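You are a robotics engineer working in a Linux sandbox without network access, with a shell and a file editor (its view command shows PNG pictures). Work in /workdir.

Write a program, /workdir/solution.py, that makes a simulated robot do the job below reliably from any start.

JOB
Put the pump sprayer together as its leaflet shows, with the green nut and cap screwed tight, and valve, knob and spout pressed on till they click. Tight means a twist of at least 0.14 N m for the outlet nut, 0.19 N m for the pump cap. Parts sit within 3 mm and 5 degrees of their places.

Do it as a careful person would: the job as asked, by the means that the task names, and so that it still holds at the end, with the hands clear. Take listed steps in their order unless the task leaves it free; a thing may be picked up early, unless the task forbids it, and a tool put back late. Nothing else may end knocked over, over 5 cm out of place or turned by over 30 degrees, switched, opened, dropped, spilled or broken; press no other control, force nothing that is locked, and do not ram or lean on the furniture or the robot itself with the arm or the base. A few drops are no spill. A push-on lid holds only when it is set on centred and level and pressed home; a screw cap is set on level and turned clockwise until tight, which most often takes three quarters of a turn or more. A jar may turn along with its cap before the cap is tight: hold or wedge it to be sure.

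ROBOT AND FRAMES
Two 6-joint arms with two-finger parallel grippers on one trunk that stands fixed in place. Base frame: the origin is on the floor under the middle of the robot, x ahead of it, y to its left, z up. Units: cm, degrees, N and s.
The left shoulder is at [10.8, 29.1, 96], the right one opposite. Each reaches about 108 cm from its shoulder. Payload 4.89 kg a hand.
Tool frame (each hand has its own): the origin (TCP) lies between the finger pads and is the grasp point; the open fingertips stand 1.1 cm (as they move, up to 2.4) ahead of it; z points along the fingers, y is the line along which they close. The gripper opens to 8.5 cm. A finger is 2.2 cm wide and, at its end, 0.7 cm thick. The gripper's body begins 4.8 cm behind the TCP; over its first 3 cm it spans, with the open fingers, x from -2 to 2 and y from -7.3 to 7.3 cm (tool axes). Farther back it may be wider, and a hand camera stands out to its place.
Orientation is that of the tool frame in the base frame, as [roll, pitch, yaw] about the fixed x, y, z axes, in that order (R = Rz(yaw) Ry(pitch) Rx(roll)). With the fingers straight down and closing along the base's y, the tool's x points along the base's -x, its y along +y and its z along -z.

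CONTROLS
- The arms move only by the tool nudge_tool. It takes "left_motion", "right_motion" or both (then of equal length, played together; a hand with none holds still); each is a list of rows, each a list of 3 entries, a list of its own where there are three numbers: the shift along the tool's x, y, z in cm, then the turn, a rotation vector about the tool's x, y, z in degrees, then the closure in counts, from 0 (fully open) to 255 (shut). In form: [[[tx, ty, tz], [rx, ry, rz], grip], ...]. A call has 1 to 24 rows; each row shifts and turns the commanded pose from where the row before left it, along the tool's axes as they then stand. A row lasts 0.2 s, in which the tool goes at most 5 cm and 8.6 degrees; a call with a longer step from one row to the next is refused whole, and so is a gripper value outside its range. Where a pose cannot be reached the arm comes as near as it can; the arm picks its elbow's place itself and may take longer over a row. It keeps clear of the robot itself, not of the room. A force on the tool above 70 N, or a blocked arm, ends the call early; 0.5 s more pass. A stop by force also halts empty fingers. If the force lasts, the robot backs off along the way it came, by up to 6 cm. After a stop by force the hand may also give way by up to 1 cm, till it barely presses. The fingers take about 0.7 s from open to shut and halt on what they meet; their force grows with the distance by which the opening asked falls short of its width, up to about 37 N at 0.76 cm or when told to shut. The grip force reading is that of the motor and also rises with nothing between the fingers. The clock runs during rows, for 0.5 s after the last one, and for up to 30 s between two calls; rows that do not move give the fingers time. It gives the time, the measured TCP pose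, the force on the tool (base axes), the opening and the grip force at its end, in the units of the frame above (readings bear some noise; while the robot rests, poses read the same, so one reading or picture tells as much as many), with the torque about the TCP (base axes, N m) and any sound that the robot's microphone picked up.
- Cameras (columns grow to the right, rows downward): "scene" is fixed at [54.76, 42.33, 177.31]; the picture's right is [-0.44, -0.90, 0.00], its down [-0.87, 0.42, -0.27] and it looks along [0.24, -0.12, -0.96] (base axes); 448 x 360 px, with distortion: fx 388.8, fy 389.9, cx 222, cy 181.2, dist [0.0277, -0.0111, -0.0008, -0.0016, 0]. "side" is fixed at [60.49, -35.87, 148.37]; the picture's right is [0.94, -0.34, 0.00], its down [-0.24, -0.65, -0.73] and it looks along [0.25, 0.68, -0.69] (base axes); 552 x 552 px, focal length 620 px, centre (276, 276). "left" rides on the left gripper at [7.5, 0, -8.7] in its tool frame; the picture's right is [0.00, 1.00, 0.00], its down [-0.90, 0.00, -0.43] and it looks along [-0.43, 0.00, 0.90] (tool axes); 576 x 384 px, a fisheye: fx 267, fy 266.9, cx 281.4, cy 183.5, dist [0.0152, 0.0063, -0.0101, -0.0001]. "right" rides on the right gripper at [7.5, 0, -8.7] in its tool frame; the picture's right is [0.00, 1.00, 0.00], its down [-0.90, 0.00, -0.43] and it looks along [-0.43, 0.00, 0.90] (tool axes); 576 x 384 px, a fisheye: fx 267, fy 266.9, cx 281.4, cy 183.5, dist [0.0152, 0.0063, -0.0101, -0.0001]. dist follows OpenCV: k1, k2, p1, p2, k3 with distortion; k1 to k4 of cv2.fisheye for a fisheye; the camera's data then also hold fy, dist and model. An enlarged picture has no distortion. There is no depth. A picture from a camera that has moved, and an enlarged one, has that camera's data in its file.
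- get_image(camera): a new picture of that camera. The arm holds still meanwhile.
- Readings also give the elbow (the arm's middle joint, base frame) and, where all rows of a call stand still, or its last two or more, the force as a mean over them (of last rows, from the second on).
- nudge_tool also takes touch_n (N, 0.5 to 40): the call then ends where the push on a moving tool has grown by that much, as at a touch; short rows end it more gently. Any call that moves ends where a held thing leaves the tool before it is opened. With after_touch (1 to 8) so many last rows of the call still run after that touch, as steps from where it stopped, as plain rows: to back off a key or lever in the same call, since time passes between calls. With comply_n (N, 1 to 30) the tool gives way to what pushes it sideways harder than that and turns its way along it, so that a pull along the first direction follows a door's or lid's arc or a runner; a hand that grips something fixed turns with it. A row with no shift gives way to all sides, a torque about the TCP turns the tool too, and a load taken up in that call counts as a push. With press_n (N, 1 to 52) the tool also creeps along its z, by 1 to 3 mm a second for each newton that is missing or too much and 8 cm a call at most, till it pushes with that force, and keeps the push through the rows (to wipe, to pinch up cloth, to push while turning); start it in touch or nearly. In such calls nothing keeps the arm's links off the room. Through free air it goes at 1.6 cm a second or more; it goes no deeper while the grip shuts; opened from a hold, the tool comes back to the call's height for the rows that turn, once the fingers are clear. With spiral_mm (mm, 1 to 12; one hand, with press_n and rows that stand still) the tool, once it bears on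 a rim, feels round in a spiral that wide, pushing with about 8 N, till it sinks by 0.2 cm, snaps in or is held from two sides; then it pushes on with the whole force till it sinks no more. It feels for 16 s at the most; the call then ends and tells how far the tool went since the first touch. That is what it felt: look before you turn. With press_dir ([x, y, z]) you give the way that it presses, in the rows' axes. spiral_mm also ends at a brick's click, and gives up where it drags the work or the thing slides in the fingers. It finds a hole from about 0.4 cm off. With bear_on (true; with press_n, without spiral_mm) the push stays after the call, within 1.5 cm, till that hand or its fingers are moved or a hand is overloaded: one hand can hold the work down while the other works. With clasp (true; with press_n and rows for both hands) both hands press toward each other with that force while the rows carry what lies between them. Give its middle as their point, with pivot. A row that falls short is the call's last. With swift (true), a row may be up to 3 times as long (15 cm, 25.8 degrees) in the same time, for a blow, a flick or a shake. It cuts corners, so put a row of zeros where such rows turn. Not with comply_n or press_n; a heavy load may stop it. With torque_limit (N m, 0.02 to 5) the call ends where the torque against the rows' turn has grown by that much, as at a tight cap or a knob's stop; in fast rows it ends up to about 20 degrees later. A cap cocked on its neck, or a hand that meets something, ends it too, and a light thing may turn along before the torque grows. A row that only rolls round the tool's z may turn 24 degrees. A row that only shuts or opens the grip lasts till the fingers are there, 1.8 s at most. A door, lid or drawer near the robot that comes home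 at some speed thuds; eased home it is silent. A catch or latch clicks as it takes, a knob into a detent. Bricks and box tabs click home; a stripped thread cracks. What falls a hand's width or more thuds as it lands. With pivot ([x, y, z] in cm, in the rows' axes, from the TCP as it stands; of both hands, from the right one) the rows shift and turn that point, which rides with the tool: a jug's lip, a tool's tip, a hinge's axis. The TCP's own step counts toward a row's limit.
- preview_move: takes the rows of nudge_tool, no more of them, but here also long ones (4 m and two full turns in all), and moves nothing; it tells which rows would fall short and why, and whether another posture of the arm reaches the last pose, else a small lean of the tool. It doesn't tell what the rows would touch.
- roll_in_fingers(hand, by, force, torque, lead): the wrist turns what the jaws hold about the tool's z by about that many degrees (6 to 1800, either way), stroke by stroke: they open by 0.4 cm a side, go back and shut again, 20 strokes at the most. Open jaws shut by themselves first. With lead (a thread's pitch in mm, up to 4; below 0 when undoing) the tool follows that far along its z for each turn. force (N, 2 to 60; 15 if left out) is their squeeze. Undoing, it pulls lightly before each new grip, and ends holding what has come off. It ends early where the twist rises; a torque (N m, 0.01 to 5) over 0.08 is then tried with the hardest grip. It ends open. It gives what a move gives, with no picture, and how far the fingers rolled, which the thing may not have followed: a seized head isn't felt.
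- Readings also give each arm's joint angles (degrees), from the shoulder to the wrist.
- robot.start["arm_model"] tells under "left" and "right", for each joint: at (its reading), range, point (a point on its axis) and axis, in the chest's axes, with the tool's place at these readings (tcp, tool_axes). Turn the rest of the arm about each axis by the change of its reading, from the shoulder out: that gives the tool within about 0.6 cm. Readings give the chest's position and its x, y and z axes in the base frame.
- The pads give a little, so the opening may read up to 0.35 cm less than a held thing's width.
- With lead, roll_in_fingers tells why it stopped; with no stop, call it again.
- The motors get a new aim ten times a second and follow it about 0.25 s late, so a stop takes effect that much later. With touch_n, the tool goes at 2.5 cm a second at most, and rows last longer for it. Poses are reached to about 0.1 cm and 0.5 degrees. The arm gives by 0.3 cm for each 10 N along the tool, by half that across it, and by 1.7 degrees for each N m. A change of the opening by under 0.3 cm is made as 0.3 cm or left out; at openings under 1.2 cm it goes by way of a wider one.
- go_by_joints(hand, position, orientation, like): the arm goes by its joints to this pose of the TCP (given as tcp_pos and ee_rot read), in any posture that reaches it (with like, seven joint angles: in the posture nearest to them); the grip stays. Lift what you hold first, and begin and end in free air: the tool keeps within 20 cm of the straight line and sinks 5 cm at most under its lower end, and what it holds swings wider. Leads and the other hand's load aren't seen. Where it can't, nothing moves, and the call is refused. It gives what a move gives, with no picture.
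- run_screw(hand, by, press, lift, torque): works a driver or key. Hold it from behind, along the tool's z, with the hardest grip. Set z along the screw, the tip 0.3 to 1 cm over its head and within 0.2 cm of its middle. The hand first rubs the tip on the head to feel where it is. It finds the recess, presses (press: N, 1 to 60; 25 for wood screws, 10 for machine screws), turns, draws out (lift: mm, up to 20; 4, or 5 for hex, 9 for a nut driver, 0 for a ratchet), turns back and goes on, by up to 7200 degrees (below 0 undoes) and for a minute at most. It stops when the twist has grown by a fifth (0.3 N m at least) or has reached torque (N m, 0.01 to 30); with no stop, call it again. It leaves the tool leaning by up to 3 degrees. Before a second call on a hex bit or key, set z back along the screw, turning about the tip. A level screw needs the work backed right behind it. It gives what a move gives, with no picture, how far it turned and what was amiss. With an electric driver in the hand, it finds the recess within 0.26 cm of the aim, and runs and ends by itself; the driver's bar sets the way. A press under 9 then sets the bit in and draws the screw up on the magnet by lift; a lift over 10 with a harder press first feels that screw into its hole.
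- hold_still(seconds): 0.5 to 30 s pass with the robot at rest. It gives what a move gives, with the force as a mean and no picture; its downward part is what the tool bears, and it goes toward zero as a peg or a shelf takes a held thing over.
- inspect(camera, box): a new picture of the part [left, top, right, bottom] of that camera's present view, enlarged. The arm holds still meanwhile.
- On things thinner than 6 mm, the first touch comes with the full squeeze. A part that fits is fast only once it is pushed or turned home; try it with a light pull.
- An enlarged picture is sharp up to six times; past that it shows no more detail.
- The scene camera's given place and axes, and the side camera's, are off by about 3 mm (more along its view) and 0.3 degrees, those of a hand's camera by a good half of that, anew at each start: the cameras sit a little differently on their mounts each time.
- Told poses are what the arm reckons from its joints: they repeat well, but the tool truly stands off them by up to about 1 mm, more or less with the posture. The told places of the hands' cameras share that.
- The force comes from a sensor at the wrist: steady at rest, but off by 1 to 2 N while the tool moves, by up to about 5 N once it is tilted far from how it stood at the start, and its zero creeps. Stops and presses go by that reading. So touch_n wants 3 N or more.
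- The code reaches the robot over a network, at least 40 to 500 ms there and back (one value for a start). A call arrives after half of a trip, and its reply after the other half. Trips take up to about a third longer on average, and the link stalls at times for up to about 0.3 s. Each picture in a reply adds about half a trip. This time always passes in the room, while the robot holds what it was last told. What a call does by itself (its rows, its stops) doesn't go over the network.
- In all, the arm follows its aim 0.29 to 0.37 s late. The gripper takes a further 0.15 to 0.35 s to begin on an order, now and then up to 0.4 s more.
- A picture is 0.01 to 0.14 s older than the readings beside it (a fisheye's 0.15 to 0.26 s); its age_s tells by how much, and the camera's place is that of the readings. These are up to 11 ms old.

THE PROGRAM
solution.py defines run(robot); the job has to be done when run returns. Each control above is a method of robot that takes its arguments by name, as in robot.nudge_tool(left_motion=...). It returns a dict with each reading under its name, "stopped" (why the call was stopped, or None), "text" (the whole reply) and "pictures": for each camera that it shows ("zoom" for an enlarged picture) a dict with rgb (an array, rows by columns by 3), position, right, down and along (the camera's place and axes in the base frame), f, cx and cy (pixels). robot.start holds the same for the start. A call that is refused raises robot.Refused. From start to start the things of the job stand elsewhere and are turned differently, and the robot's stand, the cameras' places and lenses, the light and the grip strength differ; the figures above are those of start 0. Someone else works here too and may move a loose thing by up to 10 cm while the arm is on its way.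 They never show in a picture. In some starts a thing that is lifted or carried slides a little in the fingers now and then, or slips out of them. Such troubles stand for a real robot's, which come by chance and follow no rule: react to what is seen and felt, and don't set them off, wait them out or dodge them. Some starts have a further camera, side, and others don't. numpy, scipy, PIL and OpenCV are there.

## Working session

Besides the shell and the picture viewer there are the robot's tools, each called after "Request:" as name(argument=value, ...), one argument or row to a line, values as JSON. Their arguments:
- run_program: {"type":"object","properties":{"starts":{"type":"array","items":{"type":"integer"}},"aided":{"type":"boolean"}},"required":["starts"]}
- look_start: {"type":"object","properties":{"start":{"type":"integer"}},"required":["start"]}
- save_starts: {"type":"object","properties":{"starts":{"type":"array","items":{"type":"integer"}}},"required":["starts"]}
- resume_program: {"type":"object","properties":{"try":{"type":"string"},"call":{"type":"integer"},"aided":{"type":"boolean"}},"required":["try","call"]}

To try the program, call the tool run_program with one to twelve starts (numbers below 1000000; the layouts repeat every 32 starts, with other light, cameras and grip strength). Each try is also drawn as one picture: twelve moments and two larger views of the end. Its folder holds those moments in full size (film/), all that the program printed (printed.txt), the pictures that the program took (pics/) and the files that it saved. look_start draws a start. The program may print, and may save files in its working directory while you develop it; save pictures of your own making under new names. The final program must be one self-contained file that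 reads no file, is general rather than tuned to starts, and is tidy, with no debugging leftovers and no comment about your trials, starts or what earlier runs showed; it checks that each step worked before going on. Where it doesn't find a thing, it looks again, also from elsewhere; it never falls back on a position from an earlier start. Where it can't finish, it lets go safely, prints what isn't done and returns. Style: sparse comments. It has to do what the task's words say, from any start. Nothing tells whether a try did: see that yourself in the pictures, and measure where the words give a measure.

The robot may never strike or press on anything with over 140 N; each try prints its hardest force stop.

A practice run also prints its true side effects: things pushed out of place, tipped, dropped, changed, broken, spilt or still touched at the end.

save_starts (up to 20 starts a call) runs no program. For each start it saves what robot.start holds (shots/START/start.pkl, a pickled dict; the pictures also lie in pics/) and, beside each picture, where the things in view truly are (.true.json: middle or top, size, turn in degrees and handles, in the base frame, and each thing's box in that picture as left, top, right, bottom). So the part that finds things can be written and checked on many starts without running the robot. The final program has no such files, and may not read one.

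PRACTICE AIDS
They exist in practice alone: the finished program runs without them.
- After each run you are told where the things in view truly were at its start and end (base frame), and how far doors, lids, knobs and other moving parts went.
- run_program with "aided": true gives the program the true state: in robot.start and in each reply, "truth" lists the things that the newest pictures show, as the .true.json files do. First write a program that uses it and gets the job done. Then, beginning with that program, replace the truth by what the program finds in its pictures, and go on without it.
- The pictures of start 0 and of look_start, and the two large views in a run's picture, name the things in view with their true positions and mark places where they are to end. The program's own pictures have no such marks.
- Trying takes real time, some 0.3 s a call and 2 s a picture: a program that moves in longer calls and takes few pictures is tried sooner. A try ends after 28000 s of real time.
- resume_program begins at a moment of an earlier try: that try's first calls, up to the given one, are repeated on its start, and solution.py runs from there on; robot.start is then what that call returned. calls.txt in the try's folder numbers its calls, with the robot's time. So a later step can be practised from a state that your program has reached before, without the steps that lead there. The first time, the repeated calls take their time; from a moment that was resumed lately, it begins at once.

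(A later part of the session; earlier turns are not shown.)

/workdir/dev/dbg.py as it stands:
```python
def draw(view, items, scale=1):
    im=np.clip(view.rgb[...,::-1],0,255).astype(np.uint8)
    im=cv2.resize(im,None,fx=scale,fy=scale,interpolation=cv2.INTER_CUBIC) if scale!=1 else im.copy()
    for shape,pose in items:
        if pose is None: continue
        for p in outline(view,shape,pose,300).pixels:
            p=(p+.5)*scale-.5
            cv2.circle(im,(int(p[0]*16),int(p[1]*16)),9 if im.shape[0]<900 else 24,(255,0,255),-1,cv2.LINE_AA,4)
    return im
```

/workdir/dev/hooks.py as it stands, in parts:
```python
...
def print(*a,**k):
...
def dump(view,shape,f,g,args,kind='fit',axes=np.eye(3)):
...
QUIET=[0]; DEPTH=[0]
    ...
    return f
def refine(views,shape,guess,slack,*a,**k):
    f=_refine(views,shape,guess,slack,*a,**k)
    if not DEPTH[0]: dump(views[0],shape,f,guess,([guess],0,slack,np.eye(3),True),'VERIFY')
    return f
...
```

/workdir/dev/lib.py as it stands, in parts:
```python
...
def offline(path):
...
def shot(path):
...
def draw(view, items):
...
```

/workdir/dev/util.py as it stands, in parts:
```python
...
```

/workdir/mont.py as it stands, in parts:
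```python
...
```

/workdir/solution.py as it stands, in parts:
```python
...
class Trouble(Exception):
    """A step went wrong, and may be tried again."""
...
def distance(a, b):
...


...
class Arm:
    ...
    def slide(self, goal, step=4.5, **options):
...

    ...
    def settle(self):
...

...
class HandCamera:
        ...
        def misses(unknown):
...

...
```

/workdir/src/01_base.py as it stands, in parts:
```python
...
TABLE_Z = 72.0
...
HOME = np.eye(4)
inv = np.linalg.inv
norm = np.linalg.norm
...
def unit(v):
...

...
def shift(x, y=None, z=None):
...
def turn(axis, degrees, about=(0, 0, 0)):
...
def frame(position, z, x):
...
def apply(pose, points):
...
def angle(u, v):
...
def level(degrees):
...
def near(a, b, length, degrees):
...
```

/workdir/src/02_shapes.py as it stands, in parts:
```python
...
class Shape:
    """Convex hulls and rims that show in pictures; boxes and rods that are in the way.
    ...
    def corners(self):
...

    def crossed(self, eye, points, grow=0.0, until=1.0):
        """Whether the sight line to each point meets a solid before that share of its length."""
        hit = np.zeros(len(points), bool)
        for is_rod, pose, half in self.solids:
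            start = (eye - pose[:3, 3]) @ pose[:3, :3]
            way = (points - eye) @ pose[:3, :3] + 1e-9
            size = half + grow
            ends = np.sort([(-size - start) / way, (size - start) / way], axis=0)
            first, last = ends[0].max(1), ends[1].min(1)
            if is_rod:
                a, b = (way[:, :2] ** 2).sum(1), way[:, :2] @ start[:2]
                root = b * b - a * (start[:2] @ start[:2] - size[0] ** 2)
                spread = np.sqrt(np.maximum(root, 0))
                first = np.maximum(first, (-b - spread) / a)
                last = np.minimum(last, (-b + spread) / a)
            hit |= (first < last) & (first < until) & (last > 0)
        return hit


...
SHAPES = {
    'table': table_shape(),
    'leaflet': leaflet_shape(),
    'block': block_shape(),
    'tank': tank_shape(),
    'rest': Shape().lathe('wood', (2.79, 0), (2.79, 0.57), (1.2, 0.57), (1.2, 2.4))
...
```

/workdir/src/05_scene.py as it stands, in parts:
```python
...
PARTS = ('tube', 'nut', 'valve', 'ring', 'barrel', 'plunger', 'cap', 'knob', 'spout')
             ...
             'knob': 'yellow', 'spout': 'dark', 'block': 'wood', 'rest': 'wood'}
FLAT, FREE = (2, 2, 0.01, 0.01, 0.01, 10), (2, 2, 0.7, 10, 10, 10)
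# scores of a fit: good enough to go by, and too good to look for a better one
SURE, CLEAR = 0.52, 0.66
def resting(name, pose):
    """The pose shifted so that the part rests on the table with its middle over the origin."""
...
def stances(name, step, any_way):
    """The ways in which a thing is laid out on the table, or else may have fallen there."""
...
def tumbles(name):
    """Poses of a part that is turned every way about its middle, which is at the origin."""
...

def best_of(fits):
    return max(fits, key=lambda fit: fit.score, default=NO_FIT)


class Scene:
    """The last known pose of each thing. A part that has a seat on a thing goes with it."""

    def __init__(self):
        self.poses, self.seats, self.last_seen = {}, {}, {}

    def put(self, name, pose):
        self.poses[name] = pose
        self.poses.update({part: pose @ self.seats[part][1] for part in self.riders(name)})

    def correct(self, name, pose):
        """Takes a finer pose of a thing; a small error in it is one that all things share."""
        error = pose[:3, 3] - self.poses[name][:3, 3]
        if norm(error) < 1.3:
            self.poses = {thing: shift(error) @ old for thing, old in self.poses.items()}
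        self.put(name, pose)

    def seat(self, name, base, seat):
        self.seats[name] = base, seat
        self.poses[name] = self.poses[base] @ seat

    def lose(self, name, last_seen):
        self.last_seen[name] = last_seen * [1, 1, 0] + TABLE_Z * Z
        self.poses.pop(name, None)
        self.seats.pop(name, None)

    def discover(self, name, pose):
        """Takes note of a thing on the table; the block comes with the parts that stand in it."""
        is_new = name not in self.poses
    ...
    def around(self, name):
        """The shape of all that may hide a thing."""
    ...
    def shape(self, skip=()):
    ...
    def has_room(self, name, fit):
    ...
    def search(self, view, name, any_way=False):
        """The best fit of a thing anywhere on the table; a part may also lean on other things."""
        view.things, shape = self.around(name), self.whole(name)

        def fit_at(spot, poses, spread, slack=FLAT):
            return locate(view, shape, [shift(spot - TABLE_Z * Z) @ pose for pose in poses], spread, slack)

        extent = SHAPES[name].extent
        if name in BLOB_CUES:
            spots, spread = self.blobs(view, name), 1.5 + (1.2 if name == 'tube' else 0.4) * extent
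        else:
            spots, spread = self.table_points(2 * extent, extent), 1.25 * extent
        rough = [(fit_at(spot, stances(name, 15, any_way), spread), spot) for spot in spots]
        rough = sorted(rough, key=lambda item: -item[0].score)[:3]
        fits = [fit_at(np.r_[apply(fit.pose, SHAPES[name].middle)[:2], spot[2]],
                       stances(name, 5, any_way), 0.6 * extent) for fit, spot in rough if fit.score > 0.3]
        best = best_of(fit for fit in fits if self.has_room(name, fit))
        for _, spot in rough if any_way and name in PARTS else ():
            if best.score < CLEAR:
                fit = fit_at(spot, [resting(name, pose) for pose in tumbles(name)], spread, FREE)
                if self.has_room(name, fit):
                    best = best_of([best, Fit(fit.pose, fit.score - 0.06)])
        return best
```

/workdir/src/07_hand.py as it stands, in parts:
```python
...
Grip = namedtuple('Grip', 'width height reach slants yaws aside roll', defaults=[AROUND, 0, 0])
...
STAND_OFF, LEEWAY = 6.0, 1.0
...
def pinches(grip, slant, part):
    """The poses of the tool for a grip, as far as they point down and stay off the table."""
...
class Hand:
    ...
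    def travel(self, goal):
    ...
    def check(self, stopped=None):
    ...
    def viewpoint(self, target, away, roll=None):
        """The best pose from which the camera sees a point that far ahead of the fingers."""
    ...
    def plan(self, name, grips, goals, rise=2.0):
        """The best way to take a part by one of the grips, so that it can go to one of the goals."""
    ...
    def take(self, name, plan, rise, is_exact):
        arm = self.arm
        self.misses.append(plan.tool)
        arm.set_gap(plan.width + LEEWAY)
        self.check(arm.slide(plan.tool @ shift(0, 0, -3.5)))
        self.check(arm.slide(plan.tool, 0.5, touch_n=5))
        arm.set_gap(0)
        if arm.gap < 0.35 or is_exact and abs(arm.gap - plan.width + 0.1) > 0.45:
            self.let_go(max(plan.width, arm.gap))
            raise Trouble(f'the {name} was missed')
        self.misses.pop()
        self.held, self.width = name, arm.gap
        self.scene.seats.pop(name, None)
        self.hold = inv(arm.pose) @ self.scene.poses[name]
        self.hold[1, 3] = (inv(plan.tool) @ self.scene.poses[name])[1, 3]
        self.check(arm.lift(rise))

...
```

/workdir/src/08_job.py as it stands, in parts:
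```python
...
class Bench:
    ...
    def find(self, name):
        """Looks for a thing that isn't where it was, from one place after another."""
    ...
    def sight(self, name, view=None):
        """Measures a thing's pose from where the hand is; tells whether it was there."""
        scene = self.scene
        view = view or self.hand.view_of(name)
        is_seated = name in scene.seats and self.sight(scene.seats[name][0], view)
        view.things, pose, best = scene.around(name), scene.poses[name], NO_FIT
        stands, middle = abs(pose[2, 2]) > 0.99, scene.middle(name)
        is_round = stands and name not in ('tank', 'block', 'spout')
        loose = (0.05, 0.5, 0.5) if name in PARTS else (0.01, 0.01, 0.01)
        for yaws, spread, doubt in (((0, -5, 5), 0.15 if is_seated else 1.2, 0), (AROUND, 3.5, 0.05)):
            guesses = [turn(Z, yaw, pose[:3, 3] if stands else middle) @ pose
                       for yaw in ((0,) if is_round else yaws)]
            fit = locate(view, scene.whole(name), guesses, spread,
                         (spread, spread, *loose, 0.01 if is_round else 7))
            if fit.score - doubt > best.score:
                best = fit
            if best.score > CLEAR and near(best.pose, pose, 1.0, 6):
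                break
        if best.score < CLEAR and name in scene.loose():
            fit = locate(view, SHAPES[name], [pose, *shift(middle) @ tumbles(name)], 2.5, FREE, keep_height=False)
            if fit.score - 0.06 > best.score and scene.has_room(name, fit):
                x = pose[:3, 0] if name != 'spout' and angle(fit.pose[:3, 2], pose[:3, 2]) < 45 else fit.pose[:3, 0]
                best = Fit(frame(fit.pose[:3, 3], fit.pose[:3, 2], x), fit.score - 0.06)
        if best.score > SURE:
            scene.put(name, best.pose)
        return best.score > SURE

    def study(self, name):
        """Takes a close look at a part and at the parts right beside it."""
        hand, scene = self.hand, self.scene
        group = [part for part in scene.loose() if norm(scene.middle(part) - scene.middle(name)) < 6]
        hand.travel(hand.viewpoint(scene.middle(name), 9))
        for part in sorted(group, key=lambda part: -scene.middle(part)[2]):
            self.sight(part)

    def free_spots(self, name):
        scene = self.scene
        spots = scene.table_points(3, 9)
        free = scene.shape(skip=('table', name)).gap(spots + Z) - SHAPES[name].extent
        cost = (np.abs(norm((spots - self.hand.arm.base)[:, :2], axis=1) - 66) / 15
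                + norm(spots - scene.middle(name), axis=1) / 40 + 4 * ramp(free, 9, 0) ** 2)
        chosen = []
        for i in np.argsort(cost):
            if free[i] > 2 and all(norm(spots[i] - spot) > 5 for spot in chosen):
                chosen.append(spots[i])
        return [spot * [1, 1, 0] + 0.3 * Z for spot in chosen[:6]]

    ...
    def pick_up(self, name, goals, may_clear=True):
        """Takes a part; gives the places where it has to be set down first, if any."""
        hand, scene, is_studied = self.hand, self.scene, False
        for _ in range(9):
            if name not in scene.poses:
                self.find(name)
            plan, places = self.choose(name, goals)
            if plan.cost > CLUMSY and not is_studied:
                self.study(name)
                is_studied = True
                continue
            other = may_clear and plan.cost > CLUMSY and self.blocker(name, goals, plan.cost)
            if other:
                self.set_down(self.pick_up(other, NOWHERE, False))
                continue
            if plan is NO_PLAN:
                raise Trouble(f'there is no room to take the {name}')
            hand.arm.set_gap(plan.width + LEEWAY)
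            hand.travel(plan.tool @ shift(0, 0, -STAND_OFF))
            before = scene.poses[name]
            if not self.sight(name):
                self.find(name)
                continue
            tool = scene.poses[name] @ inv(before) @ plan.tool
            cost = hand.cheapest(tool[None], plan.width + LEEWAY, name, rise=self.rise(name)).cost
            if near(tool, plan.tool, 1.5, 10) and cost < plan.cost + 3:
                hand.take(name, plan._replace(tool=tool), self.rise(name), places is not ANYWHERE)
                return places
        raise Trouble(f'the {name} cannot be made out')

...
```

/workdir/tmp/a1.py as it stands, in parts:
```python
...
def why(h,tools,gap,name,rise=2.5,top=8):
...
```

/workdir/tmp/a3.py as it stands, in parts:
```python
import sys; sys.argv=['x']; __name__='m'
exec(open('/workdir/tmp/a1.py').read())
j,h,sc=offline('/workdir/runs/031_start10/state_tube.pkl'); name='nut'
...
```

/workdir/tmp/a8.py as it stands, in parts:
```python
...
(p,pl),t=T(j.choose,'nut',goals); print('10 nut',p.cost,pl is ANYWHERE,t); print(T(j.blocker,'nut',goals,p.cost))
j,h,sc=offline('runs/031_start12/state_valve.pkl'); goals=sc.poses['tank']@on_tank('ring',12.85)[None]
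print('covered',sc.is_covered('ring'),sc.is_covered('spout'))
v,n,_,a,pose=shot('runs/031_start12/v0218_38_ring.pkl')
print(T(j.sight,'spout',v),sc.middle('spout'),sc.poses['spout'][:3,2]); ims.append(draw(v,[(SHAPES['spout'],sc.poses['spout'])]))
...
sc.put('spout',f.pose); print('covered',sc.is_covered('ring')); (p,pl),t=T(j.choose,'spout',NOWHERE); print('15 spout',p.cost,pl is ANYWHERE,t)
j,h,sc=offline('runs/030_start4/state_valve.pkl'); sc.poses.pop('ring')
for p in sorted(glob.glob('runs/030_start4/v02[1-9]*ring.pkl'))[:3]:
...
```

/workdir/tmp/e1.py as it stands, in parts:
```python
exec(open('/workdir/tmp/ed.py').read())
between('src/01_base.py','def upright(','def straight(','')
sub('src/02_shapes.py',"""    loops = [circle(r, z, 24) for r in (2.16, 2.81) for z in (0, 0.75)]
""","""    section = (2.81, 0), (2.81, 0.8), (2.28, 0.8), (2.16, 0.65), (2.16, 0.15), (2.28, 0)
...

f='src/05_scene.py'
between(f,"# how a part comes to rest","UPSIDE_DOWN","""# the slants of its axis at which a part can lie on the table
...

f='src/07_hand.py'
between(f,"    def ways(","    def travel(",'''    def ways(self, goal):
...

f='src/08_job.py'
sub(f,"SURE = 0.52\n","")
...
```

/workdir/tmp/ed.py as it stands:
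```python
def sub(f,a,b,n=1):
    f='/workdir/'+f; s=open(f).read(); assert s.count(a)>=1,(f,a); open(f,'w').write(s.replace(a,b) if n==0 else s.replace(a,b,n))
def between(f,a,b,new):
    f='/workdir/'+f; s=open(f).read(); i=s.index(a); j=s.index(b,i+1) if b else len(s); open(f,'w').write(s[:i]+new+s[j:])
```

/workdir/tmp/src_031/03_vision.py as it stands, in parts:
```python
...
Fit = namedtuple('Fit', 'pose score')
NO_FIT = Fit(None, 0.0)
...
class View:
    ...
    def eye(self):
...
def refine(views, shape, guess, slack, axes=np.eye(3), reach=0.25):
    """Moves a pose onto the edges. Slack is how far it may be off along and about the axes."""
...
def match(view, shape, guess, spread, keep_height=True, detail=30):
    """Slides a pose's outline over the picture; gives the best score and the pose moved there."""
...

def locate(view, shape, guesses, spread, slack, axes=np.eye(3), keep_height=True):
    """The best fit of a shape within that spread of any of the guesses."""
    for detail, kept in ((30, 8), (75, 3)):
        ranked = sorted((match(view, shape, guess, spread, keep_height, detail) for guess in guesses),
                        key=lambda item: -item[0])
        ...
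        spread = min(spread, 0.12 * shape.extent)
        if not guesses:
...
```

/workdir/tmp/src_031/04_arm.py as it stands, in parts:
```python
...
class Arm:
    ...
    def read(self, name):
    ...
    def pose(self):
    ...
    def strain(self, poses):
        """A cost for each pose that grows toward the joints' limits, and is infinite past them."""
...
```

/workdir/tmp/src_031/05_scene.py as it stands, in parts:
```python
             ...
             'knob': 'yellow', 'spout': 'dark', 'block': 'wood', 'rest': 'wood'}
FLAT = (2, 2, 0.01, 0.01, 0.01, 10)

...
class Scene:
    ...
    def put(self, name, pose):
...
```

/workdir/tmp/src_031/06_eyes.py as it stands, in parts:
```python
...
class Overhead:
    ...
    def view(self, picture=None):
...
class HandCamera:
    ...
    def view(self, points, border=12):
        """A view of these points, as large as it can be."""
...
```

View /workdir/tmp/m1.png

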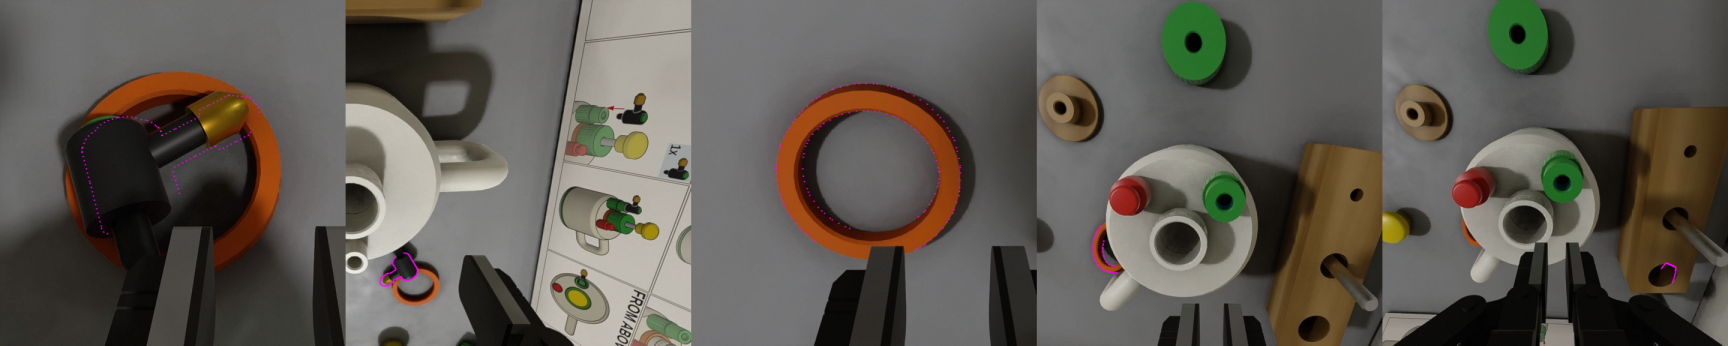

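```bash
cd /workdir && cat > tmp/a9.py <<'E'
__name__='m'
exec(open('/workdir/tmp/a1.py').read())
j,h,sc=offline('runs/030_start4/state_valve.pkl'); sc.poses.pop('ring')
v=shot('runs/030_start4/v0222_40_ring.pkl')[0]; f=sc.search(v,'ring',True); sc.put('ring',f.pose)
print(apply(inv(sc.poses['tank']),sc.middle('ring')),sc.poses['tank'][:3,:3].T@f.pose[:3,2])
middle=sc.middle('ring'); corners=apply(f.pose,SHAPES['ring'].corners)-middle
for yaw in range(0,180,20):
    across=level(yaw+90); low,high=(corners@across).min(),(corners@across).max()
    grip=Grip(high-low,0,.6,range(-55,56,5),(yaw,yaw+180)); tools=np.concatenate([pinches(grip,s,shift(middle)) for s in grip.slants])
    tools=tools[np.isfinite(h.arm.strain(tools))]
    print(yaw,round(grip.width,1),end=''); why(h,tools,grip.width+LEEWAY,'ring',top=1)
j,h,sc=offline('runs/031_start12/state_valve.pkl')
v=shot('runs/031_start12/v0218_38_ring.pkl')[0]
for things in (sc.around('spout'),Shape()):
  v.things=things
  for dz in (0,.7):
    t=time.process_time(); f=locate(v,SHAPES['spout'],list(shift(sc.middle('spout')+dz*Z)@tumbles('spout')),2.5,FREE,keep_height=False)
    print(f.score,apply(f.pose,SHAPES['spout'].middle),f.pose[:3,2],time.process_time()-t)
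import cProfile,pstats
pr=cProfile.Profile(); v.things=sc.around('spout'); pr.enable(); locate(v,SHAPES['spout'],list(shift(sc.middle('spout'))@tumbles('spout')[::4]),2.5,FREE,keep_height=False); pr.disable(); pstats.Stats(pr).sort_stats('cumtime').print_stats(6)
E
python3 tmp/a9.py 2>&1 | grep -v "^$" | cut -c1-130
```

```text
[ 7.99 -2.85  2.63] [-0.62  0.62  0.48]
0 4.4   -2.6 at tank palm tilt 55 az 0 roll -10 strain 0.0
20 5.2   -1.5 at tank finger tilt 55 az 20 roll 149 strain 0.7
40 5.6   -1.1 up tank finger tilt 55 az 40 roll 121 strain 0.6
60 5.6   -1.1 up tank finger tilt 50 az 60 roll 89 strain 0.3
80 5.5   -1.1 up tank finger tilt 35 az 80 roll 72 strain 0.0
100 4.9   -1.3 at tank palm tilt 45 az 100 roll 45 strain 0.0
120 4.1   -1.2 up tank palm tilt 45 az 120 roll 29 strain 0.0
140 3.4   -1.2 up tank finger tilt 50 az 140 roll 14 strain 0.0
160 3.6   -2.0 at tank palm tilt 55 az 160 roll 4 strain 0.0
0.4831998635229666 [80.25  6.96 72.42] [ 0.43  0.88 -0.22] 15.002635329
0.5078824278060718 [81.51  6.53 73.22] [0.45 0.85 0.27] 15.227362015999997
0.4831998635229666 [80.25  6.96 72.42] [ 0.43  0.88 -0.22] 8.794089669999998
0.5106866635442642 [81.51  6.53 73.22] [0.45 0.85 0.27] 7.919937922999999
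         1641270 function calls in 4.651 seconds
   Ordered by: cumulative time
   List reduced from 207 to 6 due to restriction <6>
   ncalls  tottime  percall  cumtime  percall filename:lineno(function)
        1    0.001    0.001    4.652    4.652 /workdir/src/03_vision.py:253(locate)
      709    0.848    0.001    4.493    0.006 /workdir/src/03_vision.py:227(match)
       65    0.001    0.000    4.481    0.069 {built-in method builtins.sorted}
      708    0.003    0.000    4.480    0.006 /workdir/src/03_vision.py:256(<genexpr>)
      730    0.291    0.000    3.435    0.005 /workdir/src/03_vision.py:106(outline)
      730    0.018    0.000    2.387    0.003 /workdir/src/03_vision.py:86(shows)
```

```bash
cd /workdir && cat > tmp/e2.py <<'E'
exec(open('/workdir/tmp/ed.py').read())
sub('src/02_shapes.py',"""        hit = np.zeros(len(points), bool)
        for is_rod, pose, half in self.solids:
            start""","""        hit = np.zeros(len(points), bool)
        for is_rod, pose, half in self.in_sight(eye, points, grow):
            start""")
sub('src/02_shapes.py',"""    def crossed(""",'''    def in_sight(self, eye, points, grow):
        """The solids that come near the bundle of sight lines to these points."""
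        if len(self.solids) < 4 or not len(points):
            return self.solids
        offsets = np.array([pose[:3, 3] for _, pose, _ in self.solids]) - eye
        sizes = norm(np.array([half for *_, half in self.solids]) + grow, axis=1) / norm(offsets, axis=1)
        axis = points.mean(0) - eye
        apart = angle(offsets, axis) - angle(points - eye, axis).max()
        return itertools.compress(self.solids, (sizes > 1) | (np.sin(np.radians(np.minimum(apart, 90))) < sizes))

    def crossed(''')
f='src/03_vision.py'
between(f,"def locate(",None,'''def best_of(fits):
    return max(fits, key=lambda fit: fit.score, default=NO_FIT)


def shortlist(view, shape, guesses, spread, keep_height, detail, kept):
    ranked = sorted((match(view, shape, guess, spread, keep_height, detail) for guess in guesses),
                    key=lambda item: -item[0])
    return [pose for score, pose in ranked[:kept] if score > 0.7 * ranked[0][0]]


def locate(view, shape, guesses, spread, slack, axes=np.eye(3), keep_height=True):
    """The best fit of a shape within that spread of any of the guesses."""
    for detail, kept in ((30, 8), (75, 3)):
        guesses = shortlist(view, shape, guesses, spread, keep_height, detail, kept)
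        spread = min(spread, 0.12 * shape.extent)
    fits = [refine([view], shape, guess, slack, axes, max(0.25, 0.03 * shape.extent)) for guess in guesses]
    return best_of(Fit(pose, (support + match(view, shape, pose, 0, keep_height, 75)[0]) / 2)
                   for pose, support in fits if support)


def locate_freely(view, shape, guesses, spread, keep_height=True):
    """As locate, for a part that may stand at any slant; the score pays for that freedom."""
    for detail, kept, degrees in ((16, 40, 8), (30, 16, 5), (40, 8, 3)):
        poses, guesses = shortlist(view, shape, guesses, spread, keep_height, detail, kept), []
        for pose in poses:
            middle = apply(pose, shape.middle)
            nudges = [turn(axis, degrees, middle) for axis in (X, Y, Z)] + [shift(unit(middle - view.eye) * degrees / 12)]
            guesses += [nudge @ pose for nudge in (HOME, *nudges, *inv(nudges))]
        spread, keep_height = 0.15 * shape.extent, False
    fit = locate(view, shape, guesses, spread, (2, 2, 0.7, 10, 10, 10), keep_height=False)
    return Fit(fit.pose, max(fit.score - 0.06, 0))
''')
f='src/05_scene.py'
between(f,"def best_of(","class Scene:","")
sub(f,"FLAT, FREE = (2, 2, 0.01, 0.01, 0.01, 10), (2, 2, 0.7, 10, 10, 10)","FLAT = (2, 2, 0.01, 0.01, 0.01, 10)")
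between(f,"        def fit_at(","        extent = SHAPES",'''        def at(spot, poses):
            return [shift(spot - TABLE_Z * Z) @ pose for pose in poses]

''')
between(f,"        rough = [(fit_at",None,'''        rough = [(locate(view, shape, at(spot, stances(name, 15, any_way)), spread, FLAT), spot) for spot in spots]
        rough, fits = sorted(rough, key=lambda item: -item[0].score)[:3], []
        for fit, spot in rough:
            if fit.score > 0.3:
                spot = np.r_[apply(fit.pose, SHAPES[name].middle)[:2], spot[2]]
                fits.append(locate(view, shape, at(spot, stances(name, 5, any_way)), 0.6 * extent, FLAT))
        best = best_of(fit for fit in fits if self.has_room(name, fit))
        for _, spot in rough if any_way and name in PARTS else ():
            if best.score < CLEAR:
                fit = locate_freely(view, shape, at(spot, [resting(name, pose) for pose in tumbles(name)]), spread)
                best = best_of([best, fit]) if self.has_room(name, fit) else best
        return best
''')
between('src/08_job.py',"            fit = locate(view, SHAPES[name], [pose, *shift","        if best.score > SURE:\n            scene.put",'''            fit = locate_freely(view, SHAPES[name], [pose, *shift(middle) @ tumbles(name)], 2.5, False)
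            if fit.score > best.score and scene.has_room(name, fit):
                keeps_spin = name != 'spout' and angle(fit.pose[:3, 2], pose[:3, 2]) < 45
                spin = (pose if keeps_spin else fit.pose)[:3, 0]
                best = Fit(frame(fit.pose[:3, 3], fit.pose[:3, 2], spin), fit.score)
''')
E
python3 tmp/e2.py; cat > tmp/a9.py <<'E'
exec(open('/workdir/dev/lib.py').read())
ims=[]
for run,st,p in (('031_start12','valve','v0218_38_ring'),('031_start12','valve','v0233_42_spout'),('031_start15','cal','v0049_05_spout'),('031_start15','cal','v0233_35_ring')):
    j,h,sc=offline('runs/%s/state_%s.pkl'%(run,st))
    v=shot('runs/%s/%s.pkl'%(run,p))[0]; v.things=sc.around('spout')
    t=time.process_time(); f=locate_freely(v,SHAPES['spout'],list(shift(sc.middle('spout'))@tumbles('spout')),2.5,False)
    print('%.2f'%f.score,apply(f.pose,SHAPES['spout'].middle),angle(f.pose[:3,2],Z).round(),angle(f.pose[:3,0],Z).round(),round(time.process_time()-t))
    ims.append(draw(v,[(SHAPES['spout'],f.pose)]))
cv2.imwrite('tmp/m1.png',cv2.resize(np.hstack(ims),None,fx=.7,fy=.7,interpolation=cv2.INTER_AREA))
E
python3 tmp/a9.py; grep -h "take spout" runs/031_start12/log.txt | head -1
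```

```text
0.55 [80.3   7.01 72.2 ] 100.0 170.0 9
0.62 [81.2   7.27 73.2 ] 103.0 99.0 10
0.55 [77.03 20.99 72.18] 135.0 54.0 10
0.46 [76.2  23.07 72.26] 102.0 154.0 9
#233 t394 take spout [81.14  7.28 72.86] tilt 90 truth@233 [81.3, 7.3, 73.4] tilt 91 yaw 147.0
```

View /workdir/tmp/m1.png

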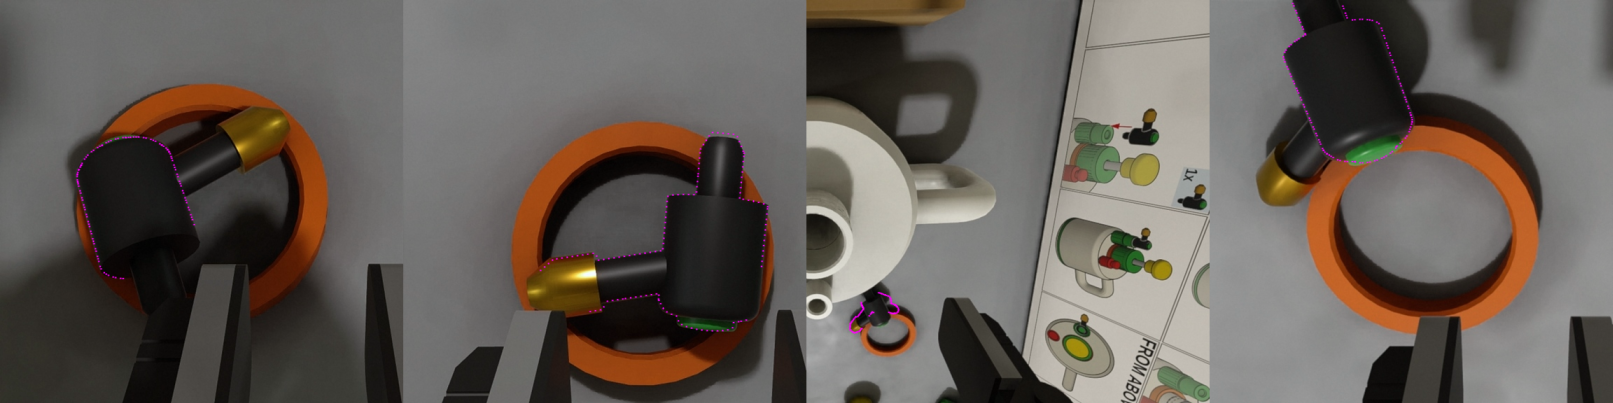

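```bash
cd /workdir && cat > tmp/e2.py <<'E'
exec(open('/workdir/tmp/ed.py').read())
between('src/03_vision.py',"def locate_freely(",None,'''def locate_freely(view, shape, guesses, spread):
    """As locate, for a part that may stand at any slant; the score pays for that freedom."""
    corners, centre = shape.corners, shape.middle

    def above_table(pose):
        sight = apply(pose, centre) - view.eye
        return shift(sight / sight[2] * max(TABLE_Z - apply(pose, corners)[:, 2].min(), 0)) @ pose

    for detail, kept, degrees in ((16, 40, 8), (30, 20, 5), (40, 10, 4), (50, 6, 3)):
        poses = shortlist(view, shape, map(above_table, guesses), spread, True, detail, kept)
        guesses, spread = [], 0.15 * shape.extent
        for pose in poses:
            middle = apply(pose, centre)
            nudges = [turn(axis, degrees, middle) for axis in (X, Y, Z)]
            nudges.append(shift(unit(middle - view.eye) * degrees / 12))
            guesses += [nudge @ pose for nudge in (HOME, *nudges, *inv(nudges))]
    fit = locate(view, shape, map(above_table, guesses), spread, (2, 2, 0.5, 10, 10, 10))
    return Fit(fit.pose, max(fit.score - 0.06, 0))
''')
sub('src/08_job.py',"tumbles(name)], 2.5, False)","tumbles(name)], 2.5)")
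sub('tmp/a9.py',"2.5,False","2.5")
E
python3 tmp/e2.py; python3 tmp/a9.py
```

```text
0.55 [81.57  6.56 73.56] 97.0 96.0 11
0.62 [81.21  7.27 73.24] 102.0 98.0 11
0.47 [76.34 25.02 75.09] 120.0 144.0 10
0.31 [76.67 23.58 73.11] 37.0 124.0 9
```

View /workdir/tmp/m1.png

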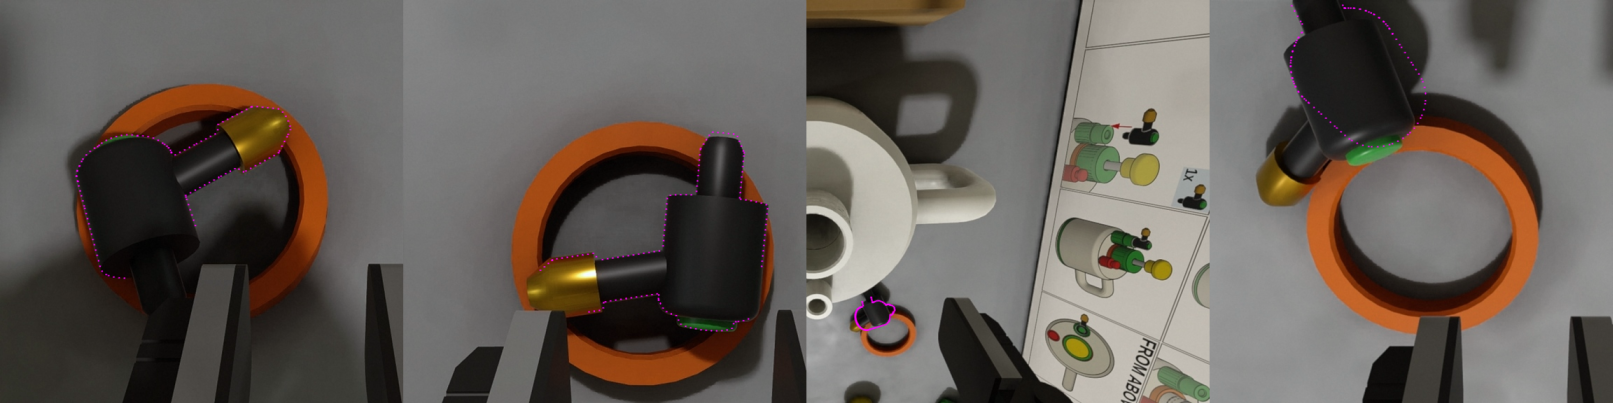

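```bash
cd /workdir && cat > tmp/a10.py <<'E'
exec(open('/workdir/dev/lib.py').read())
ims=[]; sh=SHAPES['spout']
for run,st,p in (('031_start15','cal','v0049_05_spout'),('031_start15','cal','v0233_35_ring')):
    j,h,sc=offline('runs/%s/state_%s.pkl'%(run,st))
    v=shot('runs/%s/%s.pkl'%(run,p))[0]; v.things=sc.around('spout')
    G=[shift(*sc.middle('spout')[:2],0)@resting('spout',turn(Z,-59+y)@turn(Y,s)@turn(Z,r)) for y in range(-20,21,10) for s in (50,58,66,74) for r in range(-100,101,10)]
    f=locate(v,sh,G,2.5,(2,2,.5,10,10,10))
    print('%.2f'%f.score,apply(f.pose,sh.middle),angle(f.pose[:3,2],Z).round(),angle(f.pose[:3,0],Z).round(),apply(f.pose,sh.corners)[:,2].min())
    ims.append(draw(v,[(sh,f.pose)]))
    for det in (16,30,50):
        all_=sorted((match(v,sh,shift(*sc.middle('spout')[:2],0)@resting('spout',t),2.5,True,det) for t in tumbles('spout')),key=lambda i:-i[0])
        k=[i for i,(s,q) in enumerate(all_) if near(q,f.pose,1.5,22)][:3]
        print(det,'true %.2f'%match(v,sh,f.pose,.3,True,det)[0],'top %.2f'%all_[0][0],k,[round(all_[i][0],2) for i in k])
cv2.imwrite('tmp/m1.png',cv2.resize(np.hstack(ims),None,fx=.8,fy=.8,interpolation=cv2.INTER_AREA))
E
python3 tmp/a10.py
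```

```text
0.66 [75.69 22.15 72.7 ] 68.0 113.0 71.94431648175645
16 true 0.58 top 0.64 [42, 109, 303] [np.float32(0.55), np.float32(0.51), np.float32(0.46)]
30 true 0.56 top 0.51 [81, 172, 179] [np.float32(0.4), np.float32(0.38), np.float32(0.38)]
50 true 0.56 top 0.51 [78, 170, 177] [np.float32(0.4), np.float32(0.38), np.float32(0.38)]
0.62 [75.76 22.1  72.65] 66.0 113.0 71.94059540245627
16 true 0.68 top 0.64 [18, 67, 169] [np.float32(0.56), np.float32(0.51), np.float32(0.47)]
30 true 0.61 top 0.53 [127, 188, 312] [np.float32(0.4), np.float32(0.39), np.float32(0.36)]
50 true 0.59 top 0.45 [66, 138, 161] [np.float32(0.36), np.float32(0.34), np.float32(0.33)]
```

View /workdir/tmp/m1.png

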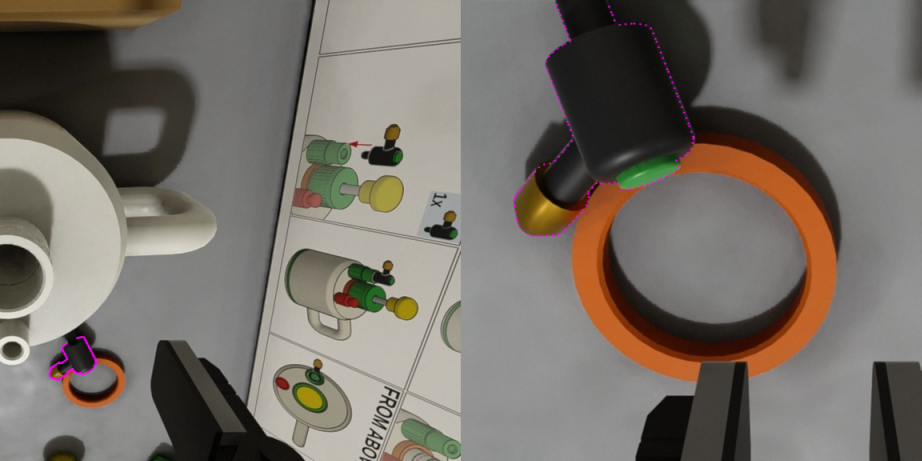

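```bash
cd /workdir && cat > tmp/e2.py <<'E'
exec(open('/workdir/tmp/ed.py').read())
between('src/03_vision.py',"    for detail, kept, degrees in ((16",None,'''    slack = (1, 1, 0.4, 10, 10, 10)
    poses = shortlist(view, shape, map(above_table, guesses), spread, True, 16, 20 + len(guesses) // 20)
    for reach in (0.5, 0.3):
        fits = [refine([view], shape, pose, slack, reach=reach) for pose in poses]
        poses = [above_table(fit.pose) for fit in fits if fit.score]
        poses = shortlist(view, shape, poses, 0.3, True, 30, 8 + len(poses) // 5)
    fit = locate(view, shape, poses, 0.3, slack)
    return Fit(fit.pose, max(fit.score - 0.06, 0))
''')
E
python3 tmp/e2.py; python3 tmp/a9.py
```

```text
0.61 [81.54  6.54 73.44] 91.0 97.0 15
0.61 [81.21  7.27 73.23] 102.0 99.0 15
0.50 [76.06 23.99 74.89] 136.0 46.0 14
0.56 [75.76 22.1  72.65] 66.0 113.0 13
```

```bash
cd /workdir && cat > tmp/e2.py <<'E'
exec(open('/workdir/tmp/ed.py').read())
sub('src/07_hand.py',"""        self.check(arm.slide(plan.tool, 0.5, touch_n=5))
""","""        if arm.slide(plan.tool, 0.5, touch_n=5):
            arm.settle()
            if distance(arm.pose, plan.tool) > (0.25 if is_exact else 0.9):
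                raise Trouble(f'the fingers met something on their way to the {name}')
            arm.slide(arm.pose @ shift(0, 0, -0.1))
""")
f='src/08_job.py'
between(f,"        hand.travel(hand.viewpoint(scene.middle(name), 9))","    def free_spots(",'''        try:
            hand.travel(hand.viewpoint(scene.middle(name), 9))
        except Trouble:
            return
        seen = [part for part in sorted(group, key=lambda part: -scene.middle(part)[2]) if self.sight(part)]
        if name in group and name not in seen:
            self.find(name)

''')
sub(f,"""            if not self.sight(name):
                self.find(name)
                continue
            tool = scene""","""            if not self.sight(name):
                hand.misses.append(plan.tool)
                self.find(name)
                continue
            tool = scene""")
sub('dev/hooks.py',"def refine(views","""_free=locate_freely
def locate_freely(view,shape,guesses,spread):
    QUIET[0]+=1; DEPTH[0]+=1; t=time.process_time()
    try: f=_free(view,shape,guesses,spread)
    finally: QUIET[0]-=1; DEPTH[0]-=1
    if not QUIET[0]: dump(view,shape,f,guesses[0],(guesses[:1],spread,0,0,0),'FREE %.0fs'%(time.process_time()-t))
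    return f
def refine(views""")
E
python3 tmp/e2.py; ./build.sh dev/hooks.py dev/e0.py; python3 -m pyflakes solution.py 2>&1 | head
```

```text
2113 solution.py
python3.13: No module named pyflakes
```

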